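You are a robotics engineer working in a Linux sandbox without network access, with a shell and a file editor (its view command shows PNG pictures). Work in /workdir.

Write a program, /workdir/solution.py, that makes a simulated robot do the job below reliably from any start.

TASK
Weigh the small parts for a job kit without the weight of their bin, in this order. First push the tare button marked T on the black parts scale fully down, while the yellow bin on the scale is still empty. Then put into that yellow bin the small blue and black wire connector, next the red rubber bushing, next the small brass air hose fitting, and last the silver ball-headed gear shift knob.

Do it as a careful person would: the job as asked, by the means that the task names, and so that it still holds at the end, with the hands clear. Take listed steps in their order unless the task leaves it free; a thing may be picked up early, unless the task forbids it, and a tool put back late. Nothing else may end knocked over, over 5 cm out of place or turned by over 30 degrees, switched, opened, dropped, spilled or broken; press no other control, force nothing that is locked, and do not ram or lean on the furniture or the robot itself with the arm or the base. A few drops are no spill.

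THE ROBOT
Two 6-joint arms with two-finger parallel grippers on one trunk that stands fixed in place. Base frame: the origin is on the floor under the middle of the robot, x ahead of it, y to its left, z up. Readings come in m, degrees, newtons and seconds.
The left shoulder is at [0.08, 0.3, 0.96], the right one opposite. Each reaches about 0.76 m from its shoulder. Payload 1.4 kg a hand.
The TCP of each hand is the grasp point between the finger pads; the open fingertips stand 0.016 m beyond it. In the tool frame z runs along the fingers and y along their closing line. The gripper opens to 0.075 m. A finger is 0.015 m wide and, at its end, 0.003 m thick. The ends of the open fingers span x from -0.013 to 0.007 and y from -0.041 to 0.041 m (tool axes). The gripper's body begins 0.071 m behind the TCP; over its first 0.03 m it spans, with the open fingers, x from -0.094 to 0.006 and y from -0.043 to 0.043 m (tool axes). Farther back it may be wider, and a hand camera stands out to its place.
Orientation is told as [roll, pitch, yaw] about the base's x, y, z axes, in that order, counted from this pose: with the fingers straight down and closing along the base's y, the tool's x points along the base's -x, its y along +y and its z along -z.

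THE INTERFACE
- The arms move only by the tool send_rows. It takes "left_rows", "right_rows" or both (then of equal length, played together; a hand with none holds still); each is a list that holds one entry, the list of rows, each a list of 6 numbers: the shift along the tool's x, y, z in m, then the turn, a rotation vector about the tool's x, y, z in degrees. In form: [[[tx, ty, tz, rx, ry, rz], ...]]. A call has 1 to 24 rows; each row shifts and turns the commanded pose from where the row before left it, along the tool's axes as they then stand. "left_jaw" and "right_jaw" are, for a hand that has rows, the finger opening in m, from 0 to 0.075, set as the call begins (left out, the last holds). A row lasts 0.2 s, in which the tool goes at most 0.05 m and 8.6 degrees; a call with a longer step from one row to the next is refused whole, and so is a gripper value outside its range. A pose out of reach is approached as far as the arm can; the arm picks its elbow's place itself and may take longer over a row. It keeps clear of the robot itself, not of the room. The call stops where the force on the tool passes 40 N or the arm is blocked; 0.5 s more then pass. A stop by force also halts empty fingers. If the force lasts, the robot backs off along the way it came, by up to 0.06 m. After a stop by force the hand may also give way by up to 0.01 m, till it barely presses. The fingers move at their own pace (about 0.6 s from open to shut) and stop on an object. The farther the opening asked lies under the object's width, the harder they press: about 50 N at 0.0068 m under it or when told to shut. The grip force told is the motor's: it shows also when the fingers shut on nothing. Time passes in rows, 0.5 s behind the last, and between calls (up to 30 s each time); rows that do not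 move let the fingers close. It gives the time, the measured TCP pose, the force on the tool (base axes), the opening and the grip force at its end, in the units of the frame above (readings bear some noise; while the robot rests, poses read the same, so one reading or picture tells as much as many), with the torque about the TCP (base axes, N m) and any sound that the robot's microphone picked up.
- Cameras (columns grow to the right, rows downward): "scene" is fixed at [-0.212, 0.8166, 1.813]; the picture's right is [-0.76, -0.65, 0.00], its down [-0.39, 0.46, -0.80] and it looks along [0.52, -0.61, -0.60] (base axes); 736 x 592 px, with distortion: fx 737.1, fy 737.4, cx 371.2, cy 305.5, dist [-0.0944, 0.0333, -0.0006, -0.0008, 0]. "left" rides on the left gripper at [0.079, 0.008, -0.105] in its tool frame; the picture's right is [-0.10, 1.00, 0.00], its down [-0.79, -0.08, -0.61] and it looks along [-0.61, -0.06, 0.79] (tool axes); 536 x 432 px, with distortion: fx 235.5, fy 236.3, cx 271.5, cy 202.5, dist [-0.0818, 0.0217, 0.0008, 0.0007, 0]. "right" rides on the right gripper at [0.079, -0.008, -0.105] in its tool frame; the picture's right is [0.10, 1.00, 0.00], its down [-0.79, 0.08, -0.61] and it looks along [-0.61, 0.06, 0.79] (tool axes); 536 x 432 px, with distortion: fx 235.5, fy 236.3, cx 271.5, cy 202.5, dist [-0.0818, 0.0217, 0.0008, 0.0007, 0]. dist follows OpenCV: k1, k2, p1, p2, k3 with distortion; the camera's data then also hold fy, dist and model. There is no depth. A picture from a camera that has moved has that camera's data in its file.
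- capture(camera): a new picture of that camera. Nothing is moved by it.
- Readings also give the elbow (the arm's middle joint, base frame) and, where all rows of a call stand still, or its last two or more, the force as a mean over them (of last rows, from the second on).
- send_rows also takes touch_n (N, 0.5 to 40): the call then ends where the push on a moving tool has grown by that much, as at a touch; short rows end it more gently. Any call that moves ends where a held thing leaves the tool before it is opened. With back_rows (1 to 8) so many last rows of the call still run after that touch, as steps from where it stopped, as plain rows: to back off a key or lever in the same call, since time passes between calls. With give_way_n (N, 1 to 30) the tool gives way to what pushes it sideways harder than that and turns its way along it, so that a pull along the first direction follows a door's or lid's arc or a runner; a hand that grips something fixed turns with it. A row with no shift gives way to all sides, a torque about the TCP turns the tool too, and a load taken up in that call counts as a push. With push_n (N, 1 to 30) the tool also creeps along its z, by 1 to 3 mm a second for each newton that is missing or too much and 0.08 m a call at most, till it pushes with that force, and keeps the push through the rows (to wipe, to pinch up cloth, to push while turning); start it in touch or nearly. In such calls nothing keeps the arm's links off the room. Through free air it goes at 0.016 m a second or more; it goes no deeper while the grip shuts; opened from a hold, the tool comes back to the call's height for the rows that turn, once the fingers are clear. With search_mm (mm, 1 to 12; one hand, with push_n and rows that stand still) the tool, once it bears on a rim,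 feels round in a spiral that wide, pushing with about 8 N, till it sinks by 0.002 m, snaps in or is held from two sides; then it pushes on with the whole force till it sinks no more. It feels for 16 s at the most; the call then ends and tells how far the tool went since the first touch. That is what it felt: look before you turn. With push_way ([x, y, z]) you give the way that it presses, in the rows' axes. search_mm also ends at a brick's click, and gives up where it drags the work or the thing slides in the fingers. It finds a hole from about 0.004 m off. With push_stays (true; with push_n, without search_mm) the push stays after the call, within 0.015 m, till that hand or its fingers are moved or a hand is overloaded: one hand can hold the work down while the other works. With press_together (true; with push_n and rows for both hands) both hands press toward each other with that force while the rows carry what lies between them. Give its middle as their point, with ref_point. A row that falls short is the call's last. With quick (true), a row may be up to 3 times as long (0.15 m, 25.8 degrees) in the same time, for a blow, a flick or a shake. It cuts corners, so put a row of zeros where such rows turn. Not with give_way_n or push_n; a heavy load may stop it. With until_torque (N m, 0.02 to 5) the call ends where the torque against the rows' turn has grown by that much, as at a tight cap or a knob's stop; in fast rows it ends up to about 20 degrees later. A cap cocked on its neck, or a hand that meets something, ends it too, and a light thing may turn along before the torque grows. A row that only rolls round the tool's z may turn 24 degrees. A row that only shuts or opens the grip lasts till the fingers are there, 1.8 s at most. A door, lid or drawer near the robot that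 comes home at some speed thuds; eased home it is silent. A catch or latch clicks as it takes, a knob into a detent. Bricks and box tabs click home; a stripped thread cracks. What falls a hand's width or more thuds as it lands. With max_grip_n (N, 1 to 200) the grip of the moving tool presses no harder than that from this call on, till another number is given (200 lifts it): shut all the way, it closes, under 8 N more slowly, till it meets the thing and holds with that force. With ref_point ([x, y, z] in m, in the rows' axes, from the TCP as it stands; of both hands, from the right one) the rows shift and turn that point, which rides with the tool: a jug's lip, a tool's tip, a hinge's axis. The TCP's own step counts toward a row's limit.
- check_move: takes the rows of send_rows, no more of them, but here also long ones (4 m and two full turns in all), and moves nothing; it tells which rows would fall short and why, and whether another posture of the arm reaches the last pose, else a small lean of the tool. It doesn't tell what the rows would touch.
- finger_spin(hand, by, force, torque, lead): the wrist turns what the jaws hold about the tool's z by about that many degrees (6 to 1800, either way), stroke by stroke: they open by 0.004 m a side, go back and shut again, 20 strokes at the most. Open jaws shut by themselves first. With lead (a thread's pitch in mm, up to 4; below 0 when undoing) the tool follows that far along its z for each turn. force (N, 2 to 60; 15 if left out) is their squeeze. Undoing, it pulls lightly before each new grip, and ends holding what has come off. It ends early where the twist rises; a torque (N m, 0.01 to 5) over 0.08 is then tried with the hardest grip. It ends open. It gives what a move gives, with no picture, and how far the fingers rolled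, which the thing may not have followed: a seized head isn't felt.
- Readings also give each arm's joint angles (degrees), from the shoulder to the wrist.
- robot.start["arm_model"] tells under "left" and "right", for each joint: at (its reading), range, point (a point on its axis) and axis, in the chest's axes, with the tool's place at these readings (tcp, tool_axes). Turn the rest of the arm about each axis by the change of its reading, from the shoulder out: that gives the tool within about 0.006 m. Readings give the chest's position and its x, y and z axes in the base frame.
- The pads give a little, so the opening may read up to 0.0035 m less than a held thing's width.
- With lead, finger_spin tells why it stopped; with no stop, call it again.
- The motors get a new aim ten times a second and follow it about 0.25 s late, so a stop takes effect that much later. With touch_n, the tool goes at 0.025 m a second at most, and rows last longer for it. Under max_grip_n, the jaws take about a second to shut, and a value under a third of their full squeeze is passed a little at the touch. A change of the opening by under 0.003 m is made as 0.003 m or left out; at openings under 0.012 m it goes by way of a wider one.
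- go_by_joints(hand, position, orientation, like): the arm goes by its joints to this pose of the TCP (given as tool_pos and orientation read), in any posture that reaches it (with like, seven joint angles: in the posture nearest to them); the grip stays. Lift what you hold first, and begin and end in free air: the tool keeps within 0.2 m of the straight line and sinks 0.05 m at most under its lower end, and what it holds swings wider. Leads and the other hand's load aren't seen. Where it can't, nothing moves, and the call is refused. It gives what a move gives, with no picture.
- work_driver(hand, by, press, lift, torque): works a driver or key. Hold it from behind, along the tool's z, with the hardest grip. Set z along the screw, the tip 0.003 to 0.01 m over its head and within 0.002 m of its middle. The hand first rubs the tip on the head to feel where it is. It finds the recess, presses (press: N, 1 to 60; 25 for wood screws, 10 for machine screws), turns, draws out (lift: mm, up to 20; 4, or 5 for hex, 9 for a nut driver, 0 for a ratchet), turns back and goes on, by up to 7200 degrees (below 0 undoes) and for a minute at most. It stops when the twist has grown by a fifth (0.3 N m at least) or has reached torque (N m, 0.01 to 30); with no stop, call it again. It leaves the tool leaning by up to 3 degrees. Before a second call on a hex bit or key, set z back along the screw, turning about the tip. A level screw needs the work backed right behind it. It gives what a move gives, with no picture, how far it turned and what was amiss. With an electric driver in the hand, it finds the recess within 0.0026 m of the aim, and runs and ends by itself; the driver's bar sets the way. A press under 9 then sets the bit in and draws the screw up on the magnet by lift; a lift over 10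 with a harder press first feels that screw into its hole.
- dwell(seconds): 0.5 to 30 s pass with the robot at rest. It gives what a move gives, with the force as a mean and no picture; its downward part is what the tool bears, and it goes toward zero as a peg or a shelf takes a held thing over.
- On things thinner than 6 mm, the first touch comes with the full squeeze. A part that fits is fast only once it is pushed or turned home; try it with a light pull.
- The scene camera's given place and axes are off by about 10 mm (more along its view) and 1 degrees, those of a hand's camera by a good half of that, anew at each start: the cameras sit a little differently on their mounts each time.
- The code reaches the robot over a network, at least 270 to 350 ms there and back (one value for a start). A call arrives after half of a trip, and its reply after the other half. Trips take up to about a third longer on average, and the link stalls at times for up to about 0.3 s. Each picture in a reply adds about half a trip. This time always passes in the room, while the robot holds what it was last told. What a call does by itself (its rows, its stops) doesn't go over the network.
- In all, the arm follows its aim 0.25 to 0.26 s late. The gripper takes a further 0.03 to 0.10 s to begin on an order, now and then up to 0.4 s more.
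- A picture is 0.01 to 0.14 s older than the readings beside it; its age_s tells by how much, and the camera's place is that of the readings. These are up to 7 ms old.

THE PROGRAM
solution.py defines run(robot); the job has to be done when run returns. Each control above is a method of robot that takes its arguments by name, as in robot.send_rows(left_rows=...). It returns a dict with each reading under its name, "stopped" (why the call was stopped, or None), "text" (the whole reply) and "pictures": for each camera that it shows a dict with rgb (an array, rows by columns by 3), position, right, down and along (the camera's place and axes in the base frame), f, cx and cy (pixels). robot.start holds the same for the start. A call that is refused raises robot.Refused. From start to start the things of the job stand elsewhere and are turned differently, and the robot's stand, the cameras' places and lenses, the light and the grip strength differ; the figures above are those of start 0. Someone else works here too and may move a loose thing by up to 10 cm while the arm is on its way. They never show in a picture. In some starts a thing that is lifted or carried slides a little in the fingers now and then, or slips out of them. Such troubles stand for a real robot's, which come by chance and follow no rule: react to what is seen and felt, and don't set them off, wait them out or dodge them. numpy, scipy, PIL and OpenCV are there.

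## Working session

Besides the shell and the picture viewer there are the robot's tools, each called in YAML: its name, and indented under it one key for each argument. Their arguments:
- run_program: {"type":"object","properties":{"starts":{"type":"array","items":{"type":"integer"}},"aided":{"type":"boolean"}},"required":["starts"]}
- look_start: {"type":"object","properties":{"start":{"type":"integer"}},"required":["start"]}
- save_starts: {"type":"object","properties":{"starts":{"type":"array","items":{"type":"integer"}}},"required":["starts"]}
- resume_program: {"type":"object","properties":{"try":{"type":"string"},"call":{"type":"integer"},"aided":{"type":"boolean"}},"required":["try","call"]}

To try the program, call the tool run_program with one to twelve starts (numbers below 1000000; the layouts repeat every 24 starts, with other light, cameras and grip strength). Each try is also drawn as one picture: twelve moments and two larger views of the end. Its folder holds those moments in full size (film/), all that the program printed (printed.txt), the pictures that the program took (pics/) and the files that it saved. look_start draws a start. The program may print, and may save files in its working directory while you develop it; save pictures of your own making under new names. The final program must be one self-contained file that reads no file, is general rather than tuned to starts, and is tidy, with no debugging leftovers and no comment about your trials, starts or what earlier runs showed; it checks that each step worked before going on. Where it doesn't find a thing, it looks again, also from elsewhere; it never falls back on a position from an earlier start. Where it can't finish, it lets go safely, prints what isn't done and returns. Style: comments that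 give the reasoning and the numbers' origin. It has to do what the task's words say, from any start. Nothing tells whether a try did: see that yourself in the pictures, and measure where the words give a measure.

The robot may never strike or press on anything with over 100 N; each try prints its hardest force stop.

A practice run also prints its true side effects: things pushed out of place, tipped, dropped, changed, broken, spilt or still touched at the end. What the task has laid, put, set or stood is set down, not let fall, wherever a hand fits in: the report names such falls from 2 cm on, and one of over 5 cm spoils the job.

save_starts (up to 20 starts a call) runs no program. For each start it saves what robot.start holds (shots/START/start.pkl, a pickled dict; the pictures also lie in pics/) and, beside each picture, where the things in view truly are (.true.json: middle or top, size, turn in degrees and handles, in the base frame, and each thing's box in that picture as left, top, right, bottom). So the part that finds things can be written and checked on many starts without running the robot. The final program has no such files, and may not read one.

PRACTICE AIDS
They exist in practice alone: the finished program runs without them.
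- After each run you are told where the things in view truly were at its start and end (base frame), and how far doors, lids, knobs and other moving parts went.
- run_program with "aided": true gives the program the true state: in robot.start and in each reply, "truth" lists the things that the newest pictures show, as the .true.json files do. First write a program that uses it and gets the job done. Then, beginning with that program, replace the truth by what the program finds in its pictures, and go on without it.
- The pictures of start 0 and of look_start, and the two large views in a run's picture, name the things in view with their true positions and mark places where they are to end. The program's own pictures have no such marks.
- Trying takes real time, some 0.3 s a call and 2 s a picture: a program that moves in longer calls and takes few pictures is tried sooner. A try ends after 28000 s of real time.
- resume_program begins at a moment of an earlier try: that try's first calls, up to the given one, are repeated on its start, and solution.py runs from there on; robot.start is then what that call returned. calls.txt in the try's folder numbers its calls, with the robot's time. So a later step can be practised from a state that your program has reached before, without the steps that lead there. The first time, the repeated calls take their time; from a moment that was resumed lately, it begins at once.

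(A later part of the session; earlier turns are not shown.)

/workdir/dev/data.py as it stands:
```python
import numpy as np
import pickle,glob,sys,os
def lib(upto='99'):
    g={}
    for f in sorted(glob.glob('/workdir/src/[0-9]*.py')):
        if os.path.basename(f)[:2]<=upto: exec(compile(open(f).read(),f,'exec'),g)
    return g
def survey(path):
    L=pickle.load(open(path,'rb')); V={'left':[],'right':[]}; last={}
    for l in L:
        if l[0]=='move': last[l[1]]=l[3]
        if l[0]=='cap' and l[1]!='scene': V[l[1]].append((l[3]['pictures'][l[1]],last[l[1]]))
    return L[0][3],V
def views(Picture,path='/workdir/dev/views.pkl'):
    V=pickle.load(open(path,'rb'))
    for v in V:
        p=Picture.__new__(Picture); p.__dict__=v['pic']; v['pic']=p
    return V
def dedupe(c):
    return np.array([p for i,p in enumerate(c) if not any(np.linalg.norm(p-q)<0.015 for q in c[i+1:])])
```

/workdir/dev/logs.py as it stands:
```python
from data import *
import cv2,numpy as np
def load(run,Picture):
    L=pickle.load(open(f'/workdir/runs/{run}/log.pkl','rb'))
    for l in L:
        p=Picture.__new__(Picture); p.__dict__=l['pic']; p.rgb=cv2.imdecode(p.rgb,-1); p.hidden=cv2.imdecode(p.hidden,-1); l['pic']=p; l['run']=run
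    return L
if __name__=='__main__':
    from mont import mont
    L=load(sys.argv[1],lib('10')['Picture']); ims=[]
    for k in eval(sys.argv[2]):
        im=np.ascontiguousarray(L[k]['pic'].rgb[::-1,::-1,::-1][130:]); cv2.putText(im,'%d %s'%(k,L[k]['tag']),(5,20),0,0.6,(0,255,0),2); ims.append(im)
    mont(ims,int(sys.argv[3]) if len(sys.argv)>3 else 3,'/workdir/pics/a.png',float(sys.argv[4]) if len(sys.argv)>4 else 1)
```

```bash
cd /workdir; cat src/80_job.py
```

```text
# -------------------------------------------------------------------- the job

class GivenUp(Exception):
    """A step has failed in every way that there is to do it."""


# A sighting may match this much less than a sure one and still be worth a look.
DOUBTFUL = 0.17
# Two sightings this close together are of the same thing, not moved since.
SAME_PLACE = 0.015
# "0 g" is 28 mm wide on the display, and each further digit adds 9 mm.
ZERO_WIDTH = 0.0325
# Pictures of one reading differ by up to 0.2, of two readings by 0.75 or more.
NEW_READING = 0.45
# What is added to the match of a sighting in the bin, on the plate or on the
# bench, by what the scale tells. In the bin's yellow light all parts match less.
NOT_YET_MOVED = {BIN_FLOOR: -np.inf, PLATE: -0.1, BENCH: 0.0}
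ON_THE_SCALE = {BIN_FLOOR: 0.12, PLATE: -0.1, BENCH: -0.3}
OFF_THE_SCALE = {BIN_FLOOR: -0.25, PLATE: -0.2, BENCH: 0.0}
ANYWHERE = {BIN_FLOOR: 0.0, PLATE: -0.1, BENCH: 0.0}
# Holds parts of a few dozen grams with much to spare, and only dents the rubber.
GRIP_FORCE = 30
# Setting down in the far end of the bin may leave a fall of up to 3 cm itself,
# so a part that slips from no higher is not taken up again.
HARMLESS_FALL = 0.03
# In the bin's frame: its floor, the display with the button, and the strip that
# it hides from the robot.
BIN_TARGETS = grid(np.linspace(-0.04, 0.04, 5), np.linspace(-0.075, 0.075, 7), [0.012])
PANEL_TARGETS = grid([-0.12, -0.09], np.linspace(-0.07, 0.04, 5), [0.003])
BEHIND_TARGETS = grid([0.07, 0.10, 0.13], np.linspace(-0.12, 0.12, 7), [0.0])


def apart(kind, first, second):
    return np.linalg.norm(out_of(first, kind.pivot) - out_of(second, kind.pivot))


class Job:
    """The steps of the job and what is known of the bench meanwhile."""

    def __init__(self, robot):
        self.hands = [Hand(robot, side) for side in ("left", "right")]
        self.bin_frame = None
        self.places = {}  # kind: its frame where it was last known to be
        self.pictures = {}  # kind: the picture that showed it there
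        self.failures = []  # (kind, frame) where a grasp came to nothing
        self.odds = NOT_YET_MOVED  # for the part whose turn it is
        self.panel = None  # the display without that part
        self.clear_spots = np.zeros((0, 3))  # where parts have surely lain

    def terrain(self):
        return Terrain(self.bin_frame, self.places.items(), self.clear_spots)

    def nearest_first(self, spot):
        return sorted(self.hands, key=lambda hand: np.linalg.norm(hand.chain.root - spot))

    def park(self, hand):
        if np.abs(hand.command - hand.lookout(0)).max() > 0.01:
            hand.travel(hand.lookout(0), self.terrain(), jaw=FULLY_OPEN)

    def move(self, hand, goal, hover=0.0, jaw=None):
        """Travel to a read pose, once the other hand is out of the way."""
        self.park(self.hands[hand is self.hands[0]])
        return hand.travel(goal, self.terrain(), hover, jaw)

    # ---- looking

    def get_ready(self):
        for hand in self.hands:
            hand.calibrate()
        self.survey()

    def survey(self):
        """Locate the bin and take a first look at the parts that are not in it."""
        shots, old_frame = [], self.bin_frame
        for inwards in ([22, 0], [35, 10, 0]):
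            for hand, inward in product(self.hands, inwards):
                hand.follow([hand.lookout(inward)])
                shots.append((hand, *hand.snapshot()))
            new_frame = locate_bin(shots)
            if new_frame is not None:
                break
        else:
            raise GivenUp("the yellow bin was not found")
        # If the bin has been moved, its contents have gone with it.
        self.places = {kind: new_frame @ np.linalg.inv(old_frame) @ frame
                       for kind, frame in self.places.items() if self.lies_in_bin(kind)}
        self.bin_frame, self.pictures, self.odds = new_frame, {}, NOT_YET_MOVED
        for hand in self.hands:
            hand.filter, hand.terrain = PoseFilter(hand.chain, self.bin_frame), self.terrain()
        for hand, picture, read in shots:
            hand.filter.correct(picture, read, hand.mount)
        # The knob goes first, since its stem may mirror the colour of brass.
        for kind in (KNOB, CONNECTOR, BUSHING, FITTING):
            if kind not in self.places:
                self.seek(kind, [picture for _, picture, _ in shots], enough=np.inf)

    def look_from(self, hand, goal):
        """A list with the picture from a read pose; empty if the way is barred."""
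        try:
            self.move(hand, goal, jaw=FULLY_OPEN)
        except Interrupted:
            self.withdraw()
            return []
        return [hand.look()]

    def view(self, hand, targets):
        """A list with a picture of the target points from close by, if there is one."""
        tool = plan_view(hand, targets, self.terrain())
        return [] if tool is None else self.look_from(hand, hand.filter.to_read(tool))

    def view_scale(self, hand):
        """The same for the bin's floor with the display. If the bin is not where it
        was, it is sought anew."""
        targets = np.r_[BIN_TARGETS, PANEL_TARGETS]
        for each in self.hands:
            each.filter.doubt_bin()
        pictures = self.view(hand, out_of(self.bin_frame, targets))
        if pictures and pictures[0].lacks_bin:
            self.withdraw()
            self.survey()
            pictures = self.view(hand, out_of(self.bin_frame, targets))
        return pictures

    def views(self, *regions):
        """Pictures, each taken only when asked for: of each region by the nearer
        hand, then from the lookouts, then of each region by the other hand."""
        for targets in regions:
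            yield from self.view(self.nearest_first(targets.mean(0))[0], targets)
        for hand, inward in product(self.hands, [22, 0]):
            yield from self.look_from(hand, hand.lookout(inward))
        for targets in regions:
            yield from self.view(self.nearest_first(targets.mean(0))[1], targets)

    def credit(self, kind, sighting):
        """By how much a sighting is better than sure, given what else is known."""
        spot = out_of(sighting.frame, kind.pivot)
        level = float(support(self.bin_frame, spot))
        if not at_hand(self.bin_frame, spot):
            return -np.inf
        # A part that is let go in the bin may slide or roll some way.
        expected = kind in self.places and apart(kind, sighting.frame, self.places[kind]) < (
            0.04 if level == BIN_FLOOR else SAME_PLACE)
        taken = any(np.linalg.norm(out_of(frame, other.body) - spot, axis=1).min() < 0.01
                    for other, frame in self.places.items() if other is not kind)
        failures = sum(other is kind and apart(kind, sighting.frame, frame) < SAME_PLACE
                       for other, frame in self.failures)
        return (sighting.match - kind.sure + self.odds[level] + DOUBTFUL * expected
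                - 0.2 * taken - 0.08 * failures)

    def seek(self, kind, pictures, enough=0.0):
        """Go through pictures until one shows the part well enough, and note the
        best sighting. Tells whether there was any worth noting."""
        best, most = None, -DOUBTFUL
        for picture in pictures:
            for sighting in find_part(kind, picture, self.bin_frame):
                credit = self.credit(kind, sighting)
                if credit > most:
                    best, most = (sighting.frame, picture), credit
            if most >= enough:
                break
        if best is not None:
            self.places[kind], self.pictures[kind] = best
            if most >= 0:
                spot = out_of(best[0], kind.pivot)
                elsewhere = np.linalg.norm(self.clear_spots - spot, axis=1) > SAME_PLACE
                self.clear_spots = np.r_[self.clear_spots[elsewhere], [spot]]
        return best is not None

    def search(self, kind, pictures=()):
        """Seek a part in these pictures, where it was last known to be, and everywhere."""
        regions = [out_of(self.bin_frame, targets) for targets in (BIN_TARGETS, BEHIND_TARGETS)]
        if kind in self.places:
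            steps = max(0.04, abs(kind.body - kind.pivot).max()) * np.arange(-1, 2)
            regions.insert(0, out_of(self.places[kind], kind.pivot) + grid(steps, steps, [0]))
        return self.seek(kind, chain(pictures, self.views(*regions)))

    def locate(self, kind):
        """Find a part's pose from two pictures, the second one from close by."""
        for _ in range(3):
            frame, picture = self.places.get(kind), self.pictures.get(kind)
            if not self.search(kind):
                raise GivenUp(f"the {kind.name} was not found")
            if picture is None or apart(kind, frame, self.places[kind]) > SAME_PLACE:
                continue
            # A picture that cuts the part off would favour a pose that it shows whole.
            if picture.shows(picture.project(out_of(self.places[kind], kind.body))).all():
                self.places[kind] = fit_part(
                    kind, [picture, self.pictures[kind]],
                    out_of(self.places[kind], kind.pivot), self.bin_frame).frame
            return

    def read_panel(self, pictures=()):
        """The scale's button and display, from these pictures or else from new
        ones; None if they cannot be made out."""
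        for picture in chain(pictures, self.views(out_of(self.bin_frame, PANEL_TARGETS))):
            panel = read_scale(picture, self.bin_frame)
            if panel is not None and panel.legible:
                return panel
        return None

    # ---- taring

    def press(self, hand, depth):
        """Aim the shut fingertips at a point so deep below the top of the button."""
        planned = button = self.panel.button
        tool = plan_press(hand, button, self.terrain())
        if tool is None:
            raise Interrupted("the button is out of reach")
        self.move(hand, hand.filter.to_read(tool), 0.06, jaw=0.0)
        for height in (0.035, 0.015):
            picture = hand.look()
            panel = read_scale(picture, self.bin_frame)
            if panel is not None:
                tool, button = shifted(tool, panel.button - button), panel.button
            if np.linalg.norm(button - planned) > SAME_PLACE or picture.lacks_bin:
                raise Interrupted("the button is no longer where it was seen")
            hand.lower(tool, height)
        hand.lower(tool, 0.006)
        hand.follow([shifted(hand.command, -(0.006 + depth) * UP)], 0.004)

    def tare(self):
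        """Push T down to its stop, until the display shows zero."""
        self.panel = self.read_panel()
        # The arm yields 1 mm for each 0.45 N, so aiming 18 mm below the button
        # presses with some 8 N; its stroke is only 2 mm.
        for rank, depth in [(0, 0.018), (0, 0.03), (1, 0.03), (0, 0.05)]:
            if self.panel is None:
                raise GivenUp("the scale's display and T button were not found")
            hand = self.nearest_first(self.panel.button)[rank]
            with suppress(Interrupted):
                self.press(hand, depth)
            hand.rise(0.05 + depth)
            picture = hand.look()
            self.panel = self.read_panel(self.view_scale(hand) if picture.lacks_bin else [picture])
            if self.panel is not None and self.panel.text_width < ZERO_WIDTH:
                return
        raise GivenUp("the display does not go to zero")

    # ---- moving a part

    def choose_grasp(self, kind, failed):
        """The hand and the grasp for a part, or two Nones. The farther hand is asked
        only where the nearer one has no good way."""
        frame, plans = self.places[kind], []
        for hand in self.nearest_first(frame[:3, 3]):
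            grasp = plan_transfer(hand, kind, frame, self.terrain(), failed)
            if grasp is not None:
                plans.append((hand, grasp))
                if grasp.price < 9:
                    break
        return min(plans, key=lambda plan: plan[1].price, default=(None, None))

    def grip(self, hand, kind, grasp):
        """Close the jaws on a part. Tells its pose in the tool frame."""
        planned = frame = self.places[kind]
        tool = grasp.tool
        self.move(hand, hand.filter.to_read(tool), 0.06, jaw=grasp.opening)
        for height in (0.06, 0.025):
            hand.lower(tool, height)
            picture, spot = hand.look(), out_of(frame, kind.pivot)
            if (picture.shows(picture.project(spot[None]))[0]
                    and not behind_bin(self.bin_frame, picture.frame[:3, 3], spot)):
                match, frame = aim_at(kind, picture, frame, self.bin_frame)
                if match < kind.sure - 0.3 or apart(kind, frame, planned) > 0.01:
                    raise Interrupted("the part is no longer where it was seen")
                tool = shifted(grasp.tool, frame[:3, 3] - planned[:3, 3])
        for height in (0.008, 0):
            hand.lower(tool, height)
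        hand.set_jaws(0, max_grip_n=GRIP_FORCE)
        if hand.opening < THINNEST_HOLD:
            self.failures.append((kind, frame))
            raise Interrupted("the jaws shut on nothing")
        held = np.linalg.inv(hand.true) @ frame
        hand.cargo, hand.last_held_at = out_of(held, kind.body), hand.true
        return held

    def set_down(self, hand, tool, width):
        """Carry the held part to a true pose of the tool and let go there."""
        hand.rise(0.04)
        height = self.move(hand, hand.filter.to_read(tool), 0.04)
        if hand.look().lacks_bin and in_bin(self.bin_frame, tool[:3, 3]):
            raise Interrupted("the bin is no longer where it was seen")
        # Coming to rest a little early is no harm: the part then lies on another.
        with suppress(Interrupted):
            for share in (0.8, 0.5, 0.2, 0):
                hand.lower(tool, share * height)
        if not hand.holding or np.linalg.norm((hand.true - tool)[:3, 3]) > 0.02:
            raise Interrupted("the part has not arrived")
        hand.let_go(width + LET_GO)

    def carry(self, hand, kind, held, width):
        """Take a gripped part to the bin, or failing that back, and note where it
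        should now lie. Tells from what height it slipped out, else 0."""
        taken_at = hand.true
        del self.places[kind], self.pictures[kind]
        release = plan_release(hand, kind, held, self.terrain(), width)
        if release is not None:
            with suppress(Interrupted):
                self.set_down(hand, release.tool, width)
                self.places[kind] = shifted(release.tool @ held, -release.fall * UP)
                return 0.0
        if hand.holding:
            with suppress(Interrupted):
                self.set_down(hand, taken_at, width)
        x, y, z = spot = out_of(hand.last_held_at @ held, kind.pivot)
        level = support(self.bin_frame, spot)
        self.places[kind] = resting(kind, kind.rests[0], x, y, 0, level)
        hand.let_go(hand.opening + LET_GO * hand.holding)
        return z - level - kind.low_middle

    def trace(self, hand, kind):
        """Find where a part has ended, with the scale as a witness. Gives the panel."""
        pictures = self.view_scale(hand)
        panel = self.read_panel(pictures)
        self.odds = ANYWHERE
        if panel is not None and self.panel is not None:
            changed = text_change(self.panel, panel) > NEW_READING
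            self.odds = ON_THE_SCALE if changed else OFF_THE_SCALE
        # A part that weighs but does not show lies under the others.
        if not self.search(kind, pictures) and self.odds is not ON_THE_SCALE:
            raise GivenUp(f"the {kind.name} has been lost")
        return panel

    def lies_in_bin(self, kind):
        return kind in self.places and in_bin(self.bin_frame, out_of(self.places[kind], kind.pivot))

    def put_in(self, kind):
        """Set a part down in the bin, and see that it lies there. One that has
        fallen in is taken up again and set down, if the hand can get at it."""
        self.odds, failed, fall, panel = NOT_YET_MOVED, [], 0.0, None
        for _ in range(7):
            self.locate(kind)
            hand, grasp = self.choose_grasp(kind, failed)
            if self.lies_in_bin(kind) and (grasp is None or len(failed) > 1):
                break
            if grasp is None:
                # What no hand can get at may well be something else.
                self.failures += 2 * [(kind, self.places[kind])]
                continue
            try:
                held = self.grip(hand, kind, grasp)
            except Interrupted:
                failed.append(grasp)
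                hand.let_go(grasp.opening)
                continue
            fall = self.carry(hand, kind, held, max(grasp.width, hand.opening))
            panel = self.trace(hand, kind)
            if self.lies_in_bin(kind) and (fall < HARMLESS_FALL or kind not in self.pictures):
                break
            failed = failed + [grasp] if fall < HARMLESS_FALL else []
        if not self.lies_in_bin(kind):
            raise GivenUp(f"the {kind.name} could not be gripped and carried")
        if fall >= HARMLESS_FALL:
            print(f"The {kind.name} slipped and fell into the bin; it was not set down again.")
        self.panel = panel

    def withdraw(self):
        """Leave both hands open and clear of everything."""
        for hand in self.hands:
            if hand.filter is not None:
                with suppress(Interrupted):
                    self.park(hand)


def run(robot):
    job = Job(robot)
    steps = [("finding the bin", job.get_ready), ("taring the scale", job.tare)]
    steps += [(f"putting the {kind.name} in", partial(job.put_in, kind)) for kind in JOB_ORDER]
    try:
        while steps:
            steps[0][1]()
            del steps[0]
    except (GivenUp, Interrupted) as reason:
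        print(f"Stopped, because {reason}. Not done: {', '.join(name for name, _ in steps)}.")
    job.withdraw()
```

```bash
cd /workdir; cat src/60_planning.py
```

```text
# ------------------------------------------------------------------- planning

# The camera's housing meets a level top 0.016 to 0.018 m below the lens.
CAMERA_RADIUS = 0.018


class Terrain:
    """Height map of the bench, the scale, the bin and the given parts, with the
    area that is known to be clear: from the robot up to the given spots."""

    CELL, CORNER, SHAPE = 0.002, np.array([-0.2, -1.0]), (700, 1000)

    def __init__(self, bin_frame, parts, clear_spots):
        self.bin_frame, self.parts, self.clear_spots = bin_frame, list(parts), clear_spots
        self.swollen = {}
        self.height = np.full(self.SHAPE, BENCH, np.float32)
        x, y = grid(np.arange(*SCALE_X, 0.001), np.arange(-0.1, 0.1, 0.001)).T
        inset = np.minimum(BIN_HALF_WIDTH - abs(x), BIN_HALF_LENGTH - abs(y))
        z = np.select([inset > BIN_WALL, inset > 0, abs(y) < SCALE_Y[1]],
                      [BIN_WALL, rim_height(y), 0], -1)
        self.add(out_of(bin_frame, np.c_[x, y, z]))
        for kind, frame in self.parts:
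            for piece in kind.pieces:
                # Lines between all pairs of its points fill a convex piece.
                pairs = out_of(frame, piece)
                self.add(np.linspace(pairs[:, None], pairs[None], 9).reshape(-1, 3))

    def without(self, kind):
        return Terrain(self.bin_frame, [part for part in self.parts if part[0] is not kind],
                       self.clear_spots)

    @cached_property
    def beyond(self):
        """Each cell's distance from the clear area. There is a hand's width beside
        a part, and more toward the robot, but things may overhang just past it."""
        edge = out_of(self.bin_frame, [SCALE_X[0] - 0.01, 0, 0])[0]
        spots = np.r_[self.clear_spots, out_of(self.bin_frame, BIN_CORNERS)][:, :2]
        depth = spots[:, :1] - edge
        corners = np.concatenate([spots + way for sign in (-1, 1) for way in (
            [0, sign * 0.05], depth * [-1, sign * 0.35] + [0, sign * 0.05])])
        unknown = np.ones(self.SHAPE, np.uint8)
        unknown[:round((edge - self.CORNER[0]) / self.CELL)] = 0
        cv2.fillConvexPoly(unknown, cv2.convexHull(
            np.rint((corners - self.CORNER)[:, ::-1] / self.CELL).astype(np.int32)), 0)
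        return cv2.distanceTransform(unknown, cv2.DIST_L2, 5).reshape(-1) * self.CELL

    def trespass(self, points):
        """How far the points (last axis but one) reach out of the clear area. Down
        on the bench it is 2 cm wider, as the parts themselves take that room."""
        wider = np.clip(BENCH + 0.06 - points[..., 2], 0, 0.02)
        return np.clip(self.beyond.take(self.cells(points), mode="clip") - wider, 0, None).max(-1)

    def cells(self, points):
        cell = np.rint((points[..., :2] - self.CORNER) / self.CELL).astype(np.int32)
        return cell[..., 0] * self.SHAPE[1] + cell[..., 1]

    def add(self, points):
        np.maximum.at(self.height.reshape(-1), self.cells(points), points[:, 2])

    def sunk(self, points, margin):
        """How far the deepest point (last axis but one) lies under the top of
        anything within the margin beside it."""
        if margin not in self.swollen:
            size = 2 * round(margin / self.CELL) + 1
            disc = cv2.getStructuringElement(cv2.MORPH_ELLIPSE, (size, size))
            self.swollen[margin] = cv2.dilate(self.height, disc).reshape(-1)
        tops = self.swollen[margin].take(self.cells(points), mode="clip")
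        return (tops - points[..., 2]).max(-1)


def hand_points(opening, lens):
    """Points on fingers, gripper body, camera and its stalk, in tool axes; close
    enough together that a wall with its margins cannot pass between them."""
    levels = np.r_[0.016, 0.013, np.arange(0.010, -0.072, -0.008)]
    shell = block((-0.094, 0.007), (-0.048, 0.048), (-0.10, -0.071))
    on_edge = ((shell == shell.min(0)) | (shell == shell.max(0))).sum(1) >= 2
    ball = BALL_DIRECTIONS * CAMERA_RADIUS + lens
    stalk = np.linspace([0, 0, -0.115], lens + [0.008, 0, -0.008], 10)
    return np.concatenate([finger_points(opening, sign, levels, 3) for sign in (-1, 1)]
                          + [shell[on_edge], ball, stalk]).astype(np.float32)


BALL_DIRECTIONS = unit(np.delete(grid(*[[-1, 0, 1]] * 3), 13, 0))


class Attitudes:
    """A fan of hand orientations for working near one place.

    The arm reaches the bench only with the fingers leaning outward, by up to 60
    degrees, and the camera then hangs under the hand; so every grasp and every
    release is found by search. Each orientation is held both as it will be read
    (for the reach) and as it will truly be (for everything else).
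    """

    def __init__(self, pose_filter, place, headings, tilts, rolls):
        self.chain = pose_filter.chain
        outward = place - self.chain.root
        bearing = np.degrees(np.arctan2(outward[1], outward[0]))
        self.angles = grid(headings, tilts, rolls)
        self.veer, self.tilt, self.roll = self.angles.T
        angles = self.angles + [bearing, 0, 0]
        read = np.tile(pose(np.eye(3), place), (len(angles), 1, 1))
        read[:, :3, :3] = (Rotation.from_euler("ZY", angles[:, :2] * [1, -1], degrees=True)
                           * Rotation.from_matrix(FINGERS_DOWN)
                           * Rotation.from_euler("Z", angles[:, 2:], degrees=True)).as_matrix()
        twist = pose_filter.effects(read) @ pose_filter.state
        self.read, self.shift = read[:, :3, :3], twist[:, :3]
        self.true = Rotation.from_rotvec(twist[:, 3:]).as_matrix() @ self.read

    def room(self, index, tcp):
        return self.chain.room(self.read[index], tcp - self.shift[index])

    def points(self, index, tcp, local):
        return (local @ self.true[index].swapaxes(-1, -2).astype(np.float32)
                + tcp[..., None, :].astype(np.float32))


def room_price(room):
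    """Near a joint's limit there is little left for the last corrections."""
    return np.where(room < 4, np.inf, np.clip(18 - room, 0, None) / 20)


Grasp = namedtuple("Grasp", "price tool width opening")


def plan_grasps(hand, kind, frame, terrain):
    """Collision-free grasps of a part, cheapest first and unlike each other."""
    fan = Attitudes(hand.filter, out_of(frame, kind.middle), np.arange(-72, 73, 4),
                    np.arange(6, 69, 2), np.arange(-96, 97, 8))
    closing = fan.true[:, :, 1]
    slant = np.degrees(np.arcsin(abs(closing[:, 2])))
    found, ceiling = [], np.inf
    for grip in kind.grips:
        skew = np.zeros(len(slant))
        if grip.along is not None:
            skew = np.degrees(np.arccos(np.minimum(abs(closing @ frame[:3, :3] @ grip.along), 1)))
        if grip.around is not None:
            skew = np.degrees(np.arcsin(abs(closing @ frame[:3, :3] @ grip.around)))
        base = (grip.price + (skew / 14) ** 2 + (slant / 16) ** 2 + (fan.veer / 60) ** 2
                + (fan.tilt / 70) ** 2 + np.where((skew < 20) & (slant < 25), 0, LAST_RESORT))
        # 12 mm of air on either side of the part, or 6 mm where it is tight; the
        # part sits on the pads' middle line, at the TCP or nearer the tips.
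        for (air, air_price), (seat, seat_price) in product(
                [(0.012, 0), (0.006, 0.8)],
                [((-0.004, 0, 0.001), 0), ((-0.002, 0, 0.006), 0.2), ((0, 0, 0.010), 0.7)]):
            index = np.flatnonzero((skew < 30) & (slant < 40) & (base < ceiling))
            opening = min(grip.width + 2 * air, FULLY_OPEN)
            tcp = out_of(frame, grip.point) - fan.true[index] @ seat
            near = fan.room(index, tcp) > 4
            tried, tcp = index[near], tcp[near]
            points = fan.points(tried, tcp, hand_points(opening, hand.lens))
            # The hand keeps 2.5 mm over what is under it; up to 4 mm of that
            # may be won by gripping higher.
            rise = np.clip(terrain.sunk(points, 0.002) + 0.0025, 0, None)
            tcp = tcp + rise[:, None] * UP
            tight = terrain.sunk(points, 0.006) > rise + 0.002
            price = (base[tried] + air_price + seat_price + rise / 0.004 + 0.5 * tight
                     + room_price(fan.room(tried, tcp))
                     + (terrain.trespass(points) / 0.005) ** 2)
            found += [Grasp(price[k], pose(fan.true[tried[k]], tcp[k]), grip.width, opening)
                      for k in np.argsort(price + 1e3 * (rise > 0.004))[:400]
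                      if rise[k] <= 0.004 and price[k] < ceiling]
            # A better release seldom makes up for more than this.
            ceiling = min((grasp.price + 3 for grasp in found), default=np.inf)
    chosen = []
    for grasp in sorted(found, key=lambda grasp: grasp.price):
        if len(chosen) == 30 or grasp.price > ceiling:
            break
        # Unlike: turned by some 15 degrees or shifted by 4 mm.
        if all(np.abs((grasp.tool - other.tool)[:3] / [0.25, 0.25, 0.25, 0.004]).max() > 1
               for other in chosen):
            chosen.append(grasp)
    return chosen


Release = namedtuple("Release", "price tool fall angles")
# The jaws open by this much to let go; more would only need room in the bin.
LET_GO = 0.012


class ReleasePlanner:
    """Where and how one hand can let a part go low inside the bin: anywhere in
    coarse steps, or in fine ones near an earlier answer."""

    def __init__(self, hand, terrain, width, near=None):
        self.terrain = terrain
        middle = out_of(terrain.bin_frame, [0, 0, 0.025])
        if near is None:
            spots = out_of(terrain.bin_frame, grid(
                np.arange(-0.04, 0.041, 0.008), np.arange(-0.075, 0.076, 0.01), [0.025]))
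            angles = np.arange(-48, 49, 12), np.arange(8, 73, 4), np.arange(-108, 109, 12)
        else:
            steps = np.arange(-3, 4)
            spots = [*near.tool[:2, 3], middle[2]] + grid(0.002 * steps, 0.002 * steps, [0])
            angles = near.angles[:, None] + np.outer([3, 1, 3], steps)
        self.fan = fan = Attitudes(hand.filter, middle, *angles)
        shape = hand_points(width + LET_GO, hand.lens)
        rows = []
        for k in range(len(fan.true)):
            tcp = spots[fan.room(k, spots - 0.01 * UP) > 4]
            # The camera alone rules out most, and is quickly tested.
            tcp = tcp[terrain.sunk(fan.points(k, tcp, shape[-36:]), 0.004) < 0.035]
            points = fan.points(k, tcp, shape)
            lowest = tcp[:, 2] + terrain.sunk(points, 0.004) + 0.003
            roomy = tcp[:, 2] + terrain.sunk(points, 0.010) + 0.003
            rows.append(np.c_[np.full(len(tcp), k), tcp[:, :2], lowest, roomy][
                lowest < BIN_FLOOR + 0.06])
        rows = np.concatenate(rows)
        self.index, self.tcp, self.roomy = rows[:, 0].astype(int), rows[:, 1:4], rows[:, 4]

    def best(self, kind, held):
        """The cheapest release of a part whose pose in the tool frame is held."""
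        if len(self.index) == 0:
            return None
        points = self.fan.points(self.index, self.tcp, out_of(held, kind.body).astype(np.float32))
        rise = np.clip(self.terrain.sunk(points, 0.006) + 0.001, 0, None)
        tcp = self.tcp + rise[:, None] * UP
        turned = self.fan.true[self.index]
        centre = into(self.terrain.bin_frame, tcp + turned @ out_of(held, kind.middle))
        fall = centre[:, 2] - BIN_WALL - kind.low_middle
        extent = abs(into(self.terrain.bin_frame, points)[..., :2]).max(1)
        inside = np.all(extent < np.array([BIN_HALF_WIDTH, BIN_HALF_LENGTH]) - 0.006, 1)
        tight = (np.clip(self.roomy - tcp[:, 2], 0, 0.01)
                 + np.clip(self.terrain.sunk(points, 0.012) - rise, 0, 0.01))
        # A fall of 2 cm is no longer setting down, hence the steep rise toward it.
        # Lying too far to the front takes room from the parts that follow.
        ahead = centre[:, 1] - kind.spot
        price = ((np.clip(fall, 0, None) / 0.011) ** 2 + tight / 0.012
                 + np.maximum(ahead / 0.025, -ahead / 0.08) + abs(centre[:, 0]) / 0.1
                 + (self.fan.veer[self.index] / 60) ** 2 + (self.fan.roll[self.index] / 150) ** 2
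                 + room_price(self.fan.room(self.index, tcp)) + np.where(inside, 0, np.inf))
        k = price.argmin()
        if price[k] == np.inf:
            return None
        return Release(price[k], pose(turned[k], tcp[k]), fall[k], self.fan.angles[self.index[k]])


def plan_release(hand, kind, held, terrain, width):
    """The best release for a part in the hand, or None."""
    release = None
    for _ in range(3):
        release = ReleasePlanner(hand, terrain, width, release).best(kind, held)
        if release is None:
            break
    return release


def plan_transfer(hand, kind, frame, terrain, failed):
    """The grasp that is cheapest together with the release it allows, or None.
    Grasps turned much like one of the failed ones cost more."""
    emptied, planners = terrain.without(kind), {}
    best, least = None, np.inf
    for grasp in plan_grasps(hand, kind, frame, terrain):
        price = grasp.price + 2 * sum(
            np.linalg.norm(twist_between(grasp.tool, other.tool)[3:]) < 0.35 for other in failed)
        if price >= least:
            continue
        if grasp.width not in planners:
            planners[grasp.width] = ReleasePlanner(hand, emptied, grasp.width)
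        release = planners[grasp.width].best(kind, np.linalg.inv(grasp.tool) @ frame)
        if release and price + release.price < least:
            least = price + release.price
            best = grasp._replace(price=least)
    return best


def plan_press(hand, button, terrain):
    """The most upright pose with the shut fingertips on the button, or None."""
    fan = Attitudes(hand.filter, button, np.arange(-24, 25, 8), np.arange(10, 61, 3),
                    np.arange(-48, 49, 12))
    index = np.arange(len(fan.true))
    tcp = button - fan.true @ FINGERTIP
    shape = hand_points(0, hand.lens)
    behind_tips = fan.points(index, tcp, shape[shape[:, 2] < -0.01])
    price = (fan.tilt / 30 + (fan.veer / 30) ** 2 + (fan.roll / 40) ** 2
             + room_price(fan.room(index, tcp))
             + np.where(terrain.sunk(behind_tips, 0.012) < -0.008, 0, np.inf))
    k = price.argmin()
    return pose(fan.true[k], tcp[k]) if price[k] < np.inf else None


def plan_view(hand, targets, terrain):
    """The pose from which the hand's camera sees most of the target points."""
    centre = targets.mean(0)
    fan = Attitudes(hand.filter, centre, np.arange(-30, 31, 15), np.arange(20, 61, 10),
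                    np.arange(-100, 101, 25))
    places = centre + grid(np.arange(-0.24, 0.03, 0.03), np.arange(-0.18, 0.19, 0.03),
                           [0.12, 0.15, 0.18, 0.21])
    shape = hand_points(FULLY_OPEN, hand.lens)[::4]
    best, least = None, np.inf
    for k, axes in enumerate(fan.true):
        tcp = places[fan.room(k, places) > 10]
        points = fan.points(k, tcp, shape)
        tcp = tcp[(terrain.sunk(points, 0.02) < -0.025) & (terrain.trespass(points) < 0.005)]
        eyes = (tcp + axes @ hand.lens)[:, None]
        seen = hand.blank.shows(hand.blank.pixels((targets - eyes) @ axes @ hand.mount[:3, :3]), 15)
        seen &= ~behind_bin(terrain.bin_frame, eyes, targets)
        # Among equals, the steeper and the less twisted view is taken.
        price = (unit(centre - eyes[:, 0])[:, 2] / 4 - seen.mean(1)
                 + (fan.roll[k] / 400) ** 2 + (fan.veer[k] / 200) ** 2)
        if len(price) and price.min() < least:
            best, least = pose(axes, tcp[price.argmin()]), price.min()
    return best
```

```bash
cd /workdir; cat dev/p1.py dev/p2.py dev/spy.py dev/sum.sh; cat runs/016_start88/calls.txt | sed -n 80,100p
```

```text
from data import *; globals().update(lib('70'))
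from logs import load
np.set_printoptions(precision=0,suppress=True,linewidth=200)
st=pickle.load(open('../shots/0/start.pkl','rb')); L=load('016_start88',Picture); K={k.name:k for k in JOB_ORDER}
q=[q for q in pickle.load(open('../runs/016_start88/plans.pkl','rb')) if q['kind']=='air fitting'][0]; B=q['bin']
class R:
    start=st; Refused=KeyError
h=Hand(R,'left'); h.reply=dict(st,left_width=0.0235); h.mount=L[21]['mount']; h.filter=PoseFilter(h.chain,B); h.filter.state=L[21]['state']
T=Terrain(B,[(K[n],f) for n,f in q['parts'] if n!='air fitting'],q['clear'])
rel=pose(hand_axes(-48,64,18),out_of(B,[.022,.059,.028+.006])); h.terrain=T
h.command=h.raised(h.filter.to_read(rel),0.05); print('cmd',h.command[:3,3]*1000)
def follow(path,pace=0.03,jaw=None):
    print('follow')
    for g in path:
        for s in (0.5,1):
            c=nudged(h.command,twist_between(h.command,g)*s); P=h.outline(c,jaw or 0)
            print(c[:3,3]*1000,h.chain.angles(c),'room %d'%h.chain.room(c[:3,:3],c[:3,3]),'clear0 %d clear10 %d clear20 %d'%tuple(-1000*T.sunk(P,m) for m in (0.002,0.01,0.02)),'tres %d'%(T.trespass(P)*1000))
        h.command=g
h.follow=follow; h.travel(L[22]['read'],T,jaw=FULLY_OPEN)
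from data import *; globals().update(lib('70'))
from logs import load
L=load('016_start88',Picture); q=[q for q in pickle.load(open('../runs/016_start88/plans.pkl','rb')) if q['kind']=='air fitting'][0]
src=''.join(open(f).read() for f in sorted(__import__('glob').glob('../src/[0-7]*.py')))
st=pickle.load(open('../shots/0/start.pkl','rb'))
src+=f'''
def run(robot):
    from numpy import array
    np.set_printoptions(precision=0,suppress=True,linewidth=200)
    class R:
        start=dict(robot.start,arm_model={st['arm_model']!r},pictures=robot.capture(camera='left')['pictures']); Refused=robot.Refused; send_rows=robot.send_rows; capture=robot.capture
    R.start.setdefault('chest position',[0,0,.96])
    h=Hand(R,'left'); B={q['bin']!r}; h.mount={L[21]['mount']!r}; h.filter=PoseFilter(h.chain,B); h.filter.state={L[21]['state']!r}
    T=Terrain(B,[],{q['clear']!r}); print(h.chain.angles(h.read),h.chain.room(h.read[:3,:3],h.read[:3,3]))
    old=h.follow
    def follow(path,pace=0.03,jaw=None):
        for k in range(0,len(path),3):
            old(path[k:k+3],pace,jaw); o=robot.capture(camera='left'); robot.capture(camera='right'); P=h.outline(h.read)
            print(h.command[:3,3]*1000,h.read[:3,3]*1000,h.chain.angles(h.read),'clear',[round(-1000*T.sunk(P,m)) for m in (0.002,0.01,0.02)],[t['centre'] for t in o['truth'] if t['name']=='parts bin'])
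    h.follow=follow; h.travel({L[22]['read']!r},T,jaw=FULLY_OPEN)
'''
open('../solution.py','w').write(src)

# ---- dev logging
import pickle,time,traceback
NAMES=dict(zip([k.name for k in JOB_ORDER],['wire connector','sway bar bushing','air fitting','shift knob']))
LOG=[]; TRUTH={}; _out=open('out.txt','w'); NOW={}
def log(*a): _out.write(' '.join(map(str,a))+'\n'); _out.flush()
def mm(v): return (np.asarray(v)*1000).round().astype(int).tolist()
class Spy:
    def __init__(s,r): s.r=r; s.start=r.start; s.Refused=r.Refused; TRUTH.update({t['name']:t for t in r.start.get('truth',[])})
    def send_rows(s,**k):
        o=s.r.send_rows(**k); NOW['t']=o['clock']
        if o['stopped'] or 'sound' in o['text'].lower(): log('   !! %.0f'%o['clock'],o['stopped'],[l for l in o['text'].split('\n') if 'sound' in l.lower()])
        return o
    def capture(s,**k):
        o=s.r.capture(**k); TRUTH.update({t['name']:t for t in o.get('truth',[])}); return o
def tpos(k,B):
    t=TRUTH.get(NAMES[k.name]); b=TRUTH.get('parts bin')
    if not t: return ''
    TB=flat_pose(*b['centre'][:2],PLATE,np.radians(b['yaw']-180))
    return 'truth %s yaw %d tilt %d'%(mm(into(TB,t['centre'])),t['yaw'],t['tilt'])
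def desc(h,T):
    z=T[:3,2]; hd=np.degrees(np.arctan2(z[1],z[0])); tl=np.degrees(np.arccos(-z[2])); rl=np.degrees(turn_vector(hand_axes(hd,tl,0).T@T[:3,:3])[2])
    R=h.filter.to_read(T); return '%s h%d t%d r%d room%d'%(h.side,hd,tl,rl,h.chain.room(R[:3,:3],R[:3,3]))
def pdesc(k,F,B): return '%s yaw %d tilt %d'%(mm(into(B,out_of(F,k.middle))),np.degrees(np.arctan2(F[1,0],F[0,0])),np.degrees(np.arccos(np.clip(F[2,2],-1,1))))
def keep(h,p,B):
    import sys
    f=sys._getframe(3); tag=f.f_code.co_name+' '+NOW.get('kind','')
    d=dict(p.__dict__); d['rgb']=cv2.imencode('.png',p.rgb)[1]; d['hidden']=cv2.imencode('.png',p.hidden)[1]; p.index=len(LOG)
    LOG.append(dict(tag=tag,side=h.side,pic=d,truth=dict(TRUTH),bin=B,mount=h.mount,opening=h.opening,cargo=h.cargo,state=h.filter.state.copy(),read=h.read)); log('   look',len(LOG)-1,h.side,tag,'nobin' if p.lacks_bin else '')
def wrap(owner,name):
    def deco(f):
        old=getattr(owner,name) if owner else globals()[name]
        def new(*a,**k): return f(old,*a,**k)
        setattr(owner,name,new) if owner else globals().__setitem__(name,new)
    return deco
@wrap(Hand,'look')
def _(old,h):
    p=old(h); keep(h,p,h.filter.bin_frame); return p
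@wrap(Hand,'lower')
def _(old,h,G,z):
    try: old(h,G,z)
    finally:
        e=twist_between(h.read,h.raised(h.filter.to_read(G),z)); l=twist_between(h.read,h.command)
        if z==0 or l[2]<-0.014: log('   lower',round(z,3),'err',mm(e[:3]),np.degrees(e[3:]).round().astype(int).tolist(),'lag',mm(l[:3]))
@wrap(Hand,'follow')
def _(old,h,path,*a,**k):
    if h.filter is not None:
        B=h.filter.bin_frame; sh=hand_points(max(h.opening,k.get('jaw') or 0),h.lens); P=np.concatenate([into(B,out_of(h.filter.true(T),sh)) for T in path])+[0,0,PLATE]
        def box(lo,hi): return np.linalg.norm(np.clip(np.maximum(lo-P,P-hi),0,None),axis=1).min()
        d=dict(rest=min(box([.09,.1,1.028],[.16,.18,1.038]),box([.09,.37,1.028],[.16,.45,1.038])),bottle=np.hypot(np.clip(np.hypot(P[:,0]+.021,P[:,1]-.473)-.037,0,None),np.clip(P[:,2]-1.155,0,None)).min(),compr=box([-.04,-.41,.9],[.18,-.30,1.037]))
        for n,v in d.items():
            if v<.015: log('   NEAR',n,mm(v))
    old(h,path,*a,**k)
@wrap(None,'fit_mount')
def _(old,*a):
    r=old(*a); log('mount %.2f'%r[1]); return r
@wrap(None,'locate_bin')
def _(old,shots):
    r=old(shots); NOW['shots']=shots; log('bin',r is not None and (mm(r[:2,3]),round(np.degrees(turn_vector(r[:3,:3])[2]),1)),TRUTH.get('parts bin',{}).get('centre')); return r
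@wrap(Job,'credit')
def _(old,j,k,s):
    if 'shots' in NOW:
        for h,p,r in NOW.pop('shots'): keep(h,p,j.bin_frame)
    c=old(j,k,s)
    if c>-0.17: log('     %s match %.2f credit %.2f'%(k.name[-7:],s.match,c),pdesc(k,s.frame,j.bin_frame))
    return c
@wrap(Job,'seek')
def _(old,j,k,*a,**kw):
    r=old(j,k,*a,**kw); log('  seek',k.name,r and pdesc(k,j.places[k],j.bin_frame),r and 'pic %d'%j.pictures[k].index,tpos(k,j.bin_frame)); return r
@wrap(Job,'locate')
def _(old,j,k):
    NOW['kind']=k.name.split()[1]; log('LOCATE',k.name,'clock',NOW.get('t')); old(j,k); log('  located',pdesc(k,j.places[k],j.bin_frame),tpos(k,j.bin_frame))
@wrap(None,'plan_transfer')
def _(old,h,k,*a):
    t=time.process_time(); g=old(h,k,*a); log('  plan',g and 'price %.1f w%d open%d %s'%(g.price,g.width*1000,g.opening*1000,desc(h,g.tool)),'cpu %.0f'%(time.process_time()-t))
    NOW.setdefault('plans',[]).append(dict(side=h.side,kind=k.name,frame=a[0],parts=[(o.name,f) for o,f in a[1].parts],clear=a[1].clear_spots,state=h.filter.state.copy(),mount=h.mount,bin=h.filter.bin_frame)); return g
@wrap(None,'aim_at')
def _(old,k,p,F,B):
    r=old(k,p,F,B); log('   aim %.2f'%r.match,mm(r.frame[:3,3]-F[:3,3])); return r
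@wrap(None,'read_scale')
def _(old,p,B):
    r=old(p,B); log('   panel',r and (mm(into(B,r.button)),mm(r.text_width),bool(r.legible))); return r
@wrap(Job,'press')
def _(old,j,h,d):
    old(j,h,d); log('  pressed',h.side,mm(out_of(h.true,FINGERTIP)-j.panel.button),h.reply[h.side+'_ft_force'])
@wrap(Job,'grip')
def _(old,j,h,k,g):
    try: r=old(j,h,k,g)
    except Interrupted as e: log('  GRIP FAILED',e); raise
    log('  gripped',h.opening,h.reply[h.side+'_finger_force']); NOW['held']=k,r; return r
@wrap(Job,'set_down')
def _(old,j,h,T,w):
    k,held=NOW['held']; log('  set down',desc(h,T),pdesc(k,T@held,j.bin_frame),'fall',mm(out_of(T@held,k.middle)[2]-BIN_FLOOR-k.low_middle))
    try: old(j,h,T,w)
    except Interrupted as e: log('  CARRY FAILED',e,'at',pdesc(k,h.true@held,j.bin_frame)); raise
@wrap(None,'text_change')
def _(old,a,b):
    r=old(a,b); log('   change %.2f'%r); return r
_run=run
def run(robot):
    try: _run(Spy(robot))
    except Exception: log(traceback.format_exc()); raise
    finally:
        log('END',NOW.get('t'),'bin',TRUTH.get('parts bin',{}).get('centre'),TRUTH.get('parts bin',{}).get('yaw')); pickle.dump(LOG,open('log.pkl','wb')); pickle.dump(NOW.get('plans'),open('plans.pkl','wb'))
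#!/bin/bash
cd /workdir; for d in runs/$1_*; do echo "== $d $(grep -h "NEAR\|!!\|FAILED\|nobin\|Trace" $d/out.txt | grep -v "grip .* nobin" | cut -c1-70 | uniq | tr -s ' \n' ' ' | cut -c1-400) presses $(grep -c pressed $d/out.txt) falls $(grep 'set down' $d/out.txt | awk '{print $NF}' | tr '\n' ' ') $(tail -1 $d/out.txt)"; cat $d/printed.txt; done
80 191.2 s send_rows
81 192.4 s send_rows
82 194.6 s send_rows
83 198.7 s send_rows
84 202.9 s send_rows
85 203.4 s capture
86 205.2 s send_rows
87 206.3 s send_rows
88 208.0 s send_rows
89 209.6 s send_rows
90 211.3 s send_rows
91 213.0 s send_rows
92 215.1 s send_rows
93 219.3 s send_rows
94 219.8 s capture
95 225.7 s send_rows
96 227.5 s send_rows
97 227.9 s capture
98 230.0 s send_rows
99 230.5 s capture
100 232.6 s send_rows
```

```bash
cd /workdir; cat runs/018_start88/printed.txt; cd dev; python p1.py; sed -n '/air hose\|fitting clock/,$p' ../runs/016_start88/out.txt | head -60
```

```text
[-22.  60.  10.  48. -22.  30.] -4.419999453184536
[ 669.    4. 1045.] [ 669.    5. 1048.] [-22.  59.  10.  48. -22.  30.] clear [73, 62, 48] [[0.648, -0.06, 0.986]]
[ 658.   -2. 1058.] [ 660.   -2. 1078.] [-24.  52.  18.  45. -20.  45.] clear [52, 46, 43] [[0.647, -0.06, 0.986]]
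[ 645.   -8. 1072.] [ 646.   -8. 1069.] [-26.  49.  23.  47. -18.  60.] clear [37, 30, 28] [[0.647, -0.06, 0.986]]
[ 629.  -15. 1091.] [ 630.  -14. 1085.] [-28.  44.  30.  47. -16.  75.] clear [43, 41, 41] [[0.647, -0.06, 0.986]]
[ 610.  -22. 1110.] [ 612.  -23. 1110.] [-30.  39.  35.  47. -15.  89.] clear [66, 66, 66] [[0.647, -0.06, 0.986]]
[ 588.  -30. 1127.] [ 590.  -30. 1129.] [-32.  34.  40.  47. -12. 104.] clear [155, 154, 86] [[0.647, -0.06, 0.986]]
[ 584.  -31. 1130.] [ 587.  -31. 1130.] [-33.  33.  41.  47. -12. 107.] clear [162, 156, 89] [[0.647, -0.06, 0.986]]
cmd [ 675.   -0. 1014.]
follow
[ 674.    0. 1028.] [-23.  64.   3.  51. -21.  29.] room -11 clear0 51 clear10 40 clear20 16 tres 0
[ 673.    1. 1042.] [-23.  65.   0.  52. -21.  29.] room -14 clear0 66 clear10 51 clear20 31 tres 0
follow
[ 671.   -0. 1045.] [-23.  63.   2.  52. -21.  32.] room -12 clear0 27 clear10 22 clear20 21 tres 0
[ 669.   -1. 1049.] [-23.  62.   3.  52. -20.  34.] room -11 clear0 29 clear10 24 clear20 21 tres 0
[ 668.   -2. 1052.] [-24.  61.   4.  52. -20.  36.] room -9 clear0 30 clear10 26 clear20 23 tres 0
[ 666.   -3. 1054.] [-24.  60.   5.  52. -20.  39.] room -8 clear0 34 clear10 27 clear20 24 tres 0
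[ 665.   -4. 1056.] [-24.  60.   7.  51. -19.  41.] room -7 clear0 36 clear10 26 clear20 24 tres 0
[ 663.   -5. 1057.] [-25.  59.   8.  51. -19.  44.] room -6 clear0 31 clear10 27 clear20 25 tres 0
[ 661.   -6. 1059.] [-25.  58.   9.  51. -19.  46.] room -4 clear0 32 clear10 28 clear20 26 tres 0
[ 659.   -7. 1062.] [-25.  57.  10.  51. -19.  49.] room -3 clear0 31 clear10 29 clear20 25 tres 0
[ 657.   -8. 1063.] [-26.  56.  12.  51. -18.  51.] room -2 clear0 31 clear10 29 clear20 26 tres 0
[ 655.   -9. 1064.] [-26.  55.  13.  51. -18.  53.] room -1 clear0 34 clear10 30 clear20 26 tres 0
[ 653.  -10. 1066.] [-26.  54.  14.  51. -18.  56.] room 0 clear0 37 clear10 29 clear20 27 tres 0
[ 651.  -11. 1068.] [-27.  53.  16.  51. -18.  58.] room 1 clear0 34 clear10 31 clear20 27 tres 0
[ 649.  -13. 1069.] [-27.  53.  17.  51. -17.  61.] room 2 clear0 34 clear10 31 clear20 27 tres 0
[ 647.  -14. 1070.] [-27.  52.  18.  50. -17.  63.] room 4 clear0 33 clear10 31 clear20 27 tres 0
[ 644.  -15. 1072.] [-27.  51.  19.  50. -17.  66.] room 5 clear0 35 clear10 31 clear20 29 tres 0
[ 642.  -16. 1075.] [-28.  50.  21.  50. -17.  68.] room 6 clear0 37 clear10 33 clear20 31 tres 0
[ 639.  -17. 1079.] [-28.  49.  22.  50. -16.  70.] room 8 clear0 39 clear10 37 clear20 35 tres 0
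[ 636.  -18. 1082.] [-28.  48.  23.  50. -16.  73.] room 9 clear0 43 clear10 38 clear20 38 tres 0
[ 633.  -19. 1086.] [-29.  47.  25.  50. -16.  75.] room 10 clear0 44 clear10 42 clear20 41 tres 0
[ 630.  -20. 1090.] [-29.  46.  26.  50. -16.  78.] room 11 clear0 48 clear10 45 clear20 45 tres 0
[ 626.  -21. 1093.] [-29.  44.  27.  50. -15.  80.] room 13 clear0 50 clear10 48 clear20 48 tres 0
[ 623.  -22. 1097.] [-30.  43.  28.  50. -15.  83.] room 14 clear0 52 clear10 52 clear20 52 tres 0
[ 619.  -23. 1101.] [-30.  42.  30.  49. -15.  85.] room 15 clear0 55 clear10 55 clear20 55 tres 0
[ 616.  -24. 1104.] [-30.  41.  31.  49. -15.  88.] room 17 clear0 59 clear10 59 clear20 59 tres 0
[ 612.  -25. 1108.] [-31.  40.  32.  49. -14.  90.] room 18 clear0 63 clear10 63 clear20 63 tres 0
[ 608.  -26. 1111.] [-31.  39.  34.  49. -14.  92.] room 19 clear0 141 clear10 66 clear20 66 tres 0
[ 604.  -26. 1114.] [-31.  38.  35.  49. -14.  95.] room 20 clear0 142 clear10 70 clear20 70 tres 0
[ 600.  -27. 1118.] [-32.  37.  36.  49. -13.  97.] room 20 clear0 144 clear10 73 clear20 73 tres 0
[ 596.  -28. 1121.] [-32.  36.  38.  49. -13. 100.] room 18 clear0 145 clear10 145 clear20 76 tres 0
[ 592.  -29. 1124.] [-32.  35.  39.  49. -13. 102.] room 15 clear0 149 clear10 148 clear20 80 tres 0
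[ 588.  -30. 1127.] [-32.  34.  40.  48. -13. 105.] room 13 clear0 158 clear10 151 clear20 84 tres 0
[ 584.  -31. 1130.] [-33.  33.  41.  48. -12. 107.] room 10 clear0 161 clear10 155 clear20 154 tres 0
LOCATE air fitting clock 159.4
   look 18 left look_from fitting 
     fitting match 0.85 credit 0.29 [-24, 273, 1] yaw -88 tilt 0
  seek air fitting [-24, 273, 1] yaw -88 tilt 0 pic 18 truth [-27, 274, 1] yaw -32 tilt 0
  located [-23, 272, 1] yaw -93 tilt 0 truth [-27, 274, 1] yaw -32 tilt 0
  plan price 7.0 w11 open35 left h-4 t51 r-2 room49 cpu 6
   look 19 left grip fitting 
   aim 0.82 [0, 0, 0]
   look 20 left grip fitting 
   aim 0.85 [0, 0, 0]
   lower 0 err [-2, 0, -3] [0, 0, 0] lag [-1, 1, -7]
  gripped 0.0116 28.4
  set down left h-48 t64 r18 room8 [22, 59, 28] yaw -146 tilt 21 fall 13
   look 21 left set_down fitting 
   lower 0.0 err [0, 1, -9] [0, 1, 0] lag [0, -1, -3]
   look 22 left look_from fitting nobin
bin ([618, -51], np.float64(4.7)) [0.614, -0.054, 0.986]
   look 23 left seek fitting 
   look 24 left seek fitting 
   look 25 right seek fitting 
   look 26 right seek fitting 
     ft knob match 0.92 credit 0.24 [96, 139, -1] yaw -81 tilt 0
     ft knob match 0.91 credit 0.23 [97, 138, -1] yaw -81 tilt 0
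     ft knob match 0.61 credit -0.17 [-89, -11, 17] yaw 76 tilt 0
  seek shift knob [96, 139, -1] yaw -81 tilt 0 pic 23 truth [96, 142, -1] yaw -79 tilt 0
   look 27 left look_from fitting 
   panel None
   look 28 right look_from fitting 
   panel None
   look 29 left look_from fitting 
   panel None
   look 30 left look_from fitting 
   panel None
   look 31 right look_from fitting 
   panel None
   look 32 right look_from fitting 
   panel None
   look 33 left look_from fitting 
   panel None
     fitting match 0.75 credit 0.19 [15, 64, 22] yaw -83 tilt 0
     fitting match 0.75 credit 0.19 [15, 63, 22] yaw -88 tilt 0
  seek air fitting [15, 64, 22] yaw -83 tilt 0 pic 27 truth [15, 64, 22] yaw -82 tilt 0
LOCATE shift knob clock 285.9
   look 34 left look_from knob 
     ft knob match 0.91 credit 0.40 [95, 141, -1] yaw -79 tilt 0
     ft knob match 0.55 credit -0.13 [73, 173, -1] yaw 11 tilt 0
  seek shift knob [95, 141, -1] yaw -79 tilt 0 pic 34 truth [96, 142, -1] yaw -79 tilt 0
  located [95, 140, -1] yaw -80 tilt 0 truth [96, 142, -1] yaw -79 tilt 0
  plan price 9.1 w32 open56 left h-4 t56 r-18 room13 cpu 2
  plan None cpu 0
   NEAR rest 0
   NEAR rest 0
   look 35 left grip knob 
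   aim 0.75 [1, -1, 2]
   NEAR rest 4
   look 36 left grip knob 
   aim 0.76 [0, 0, 0]
   NEAR rest 4
   NEAR rest 4
   lower 0 err [0, -1, 1] [0, 0, 0] lag [2, 2, -7]
```

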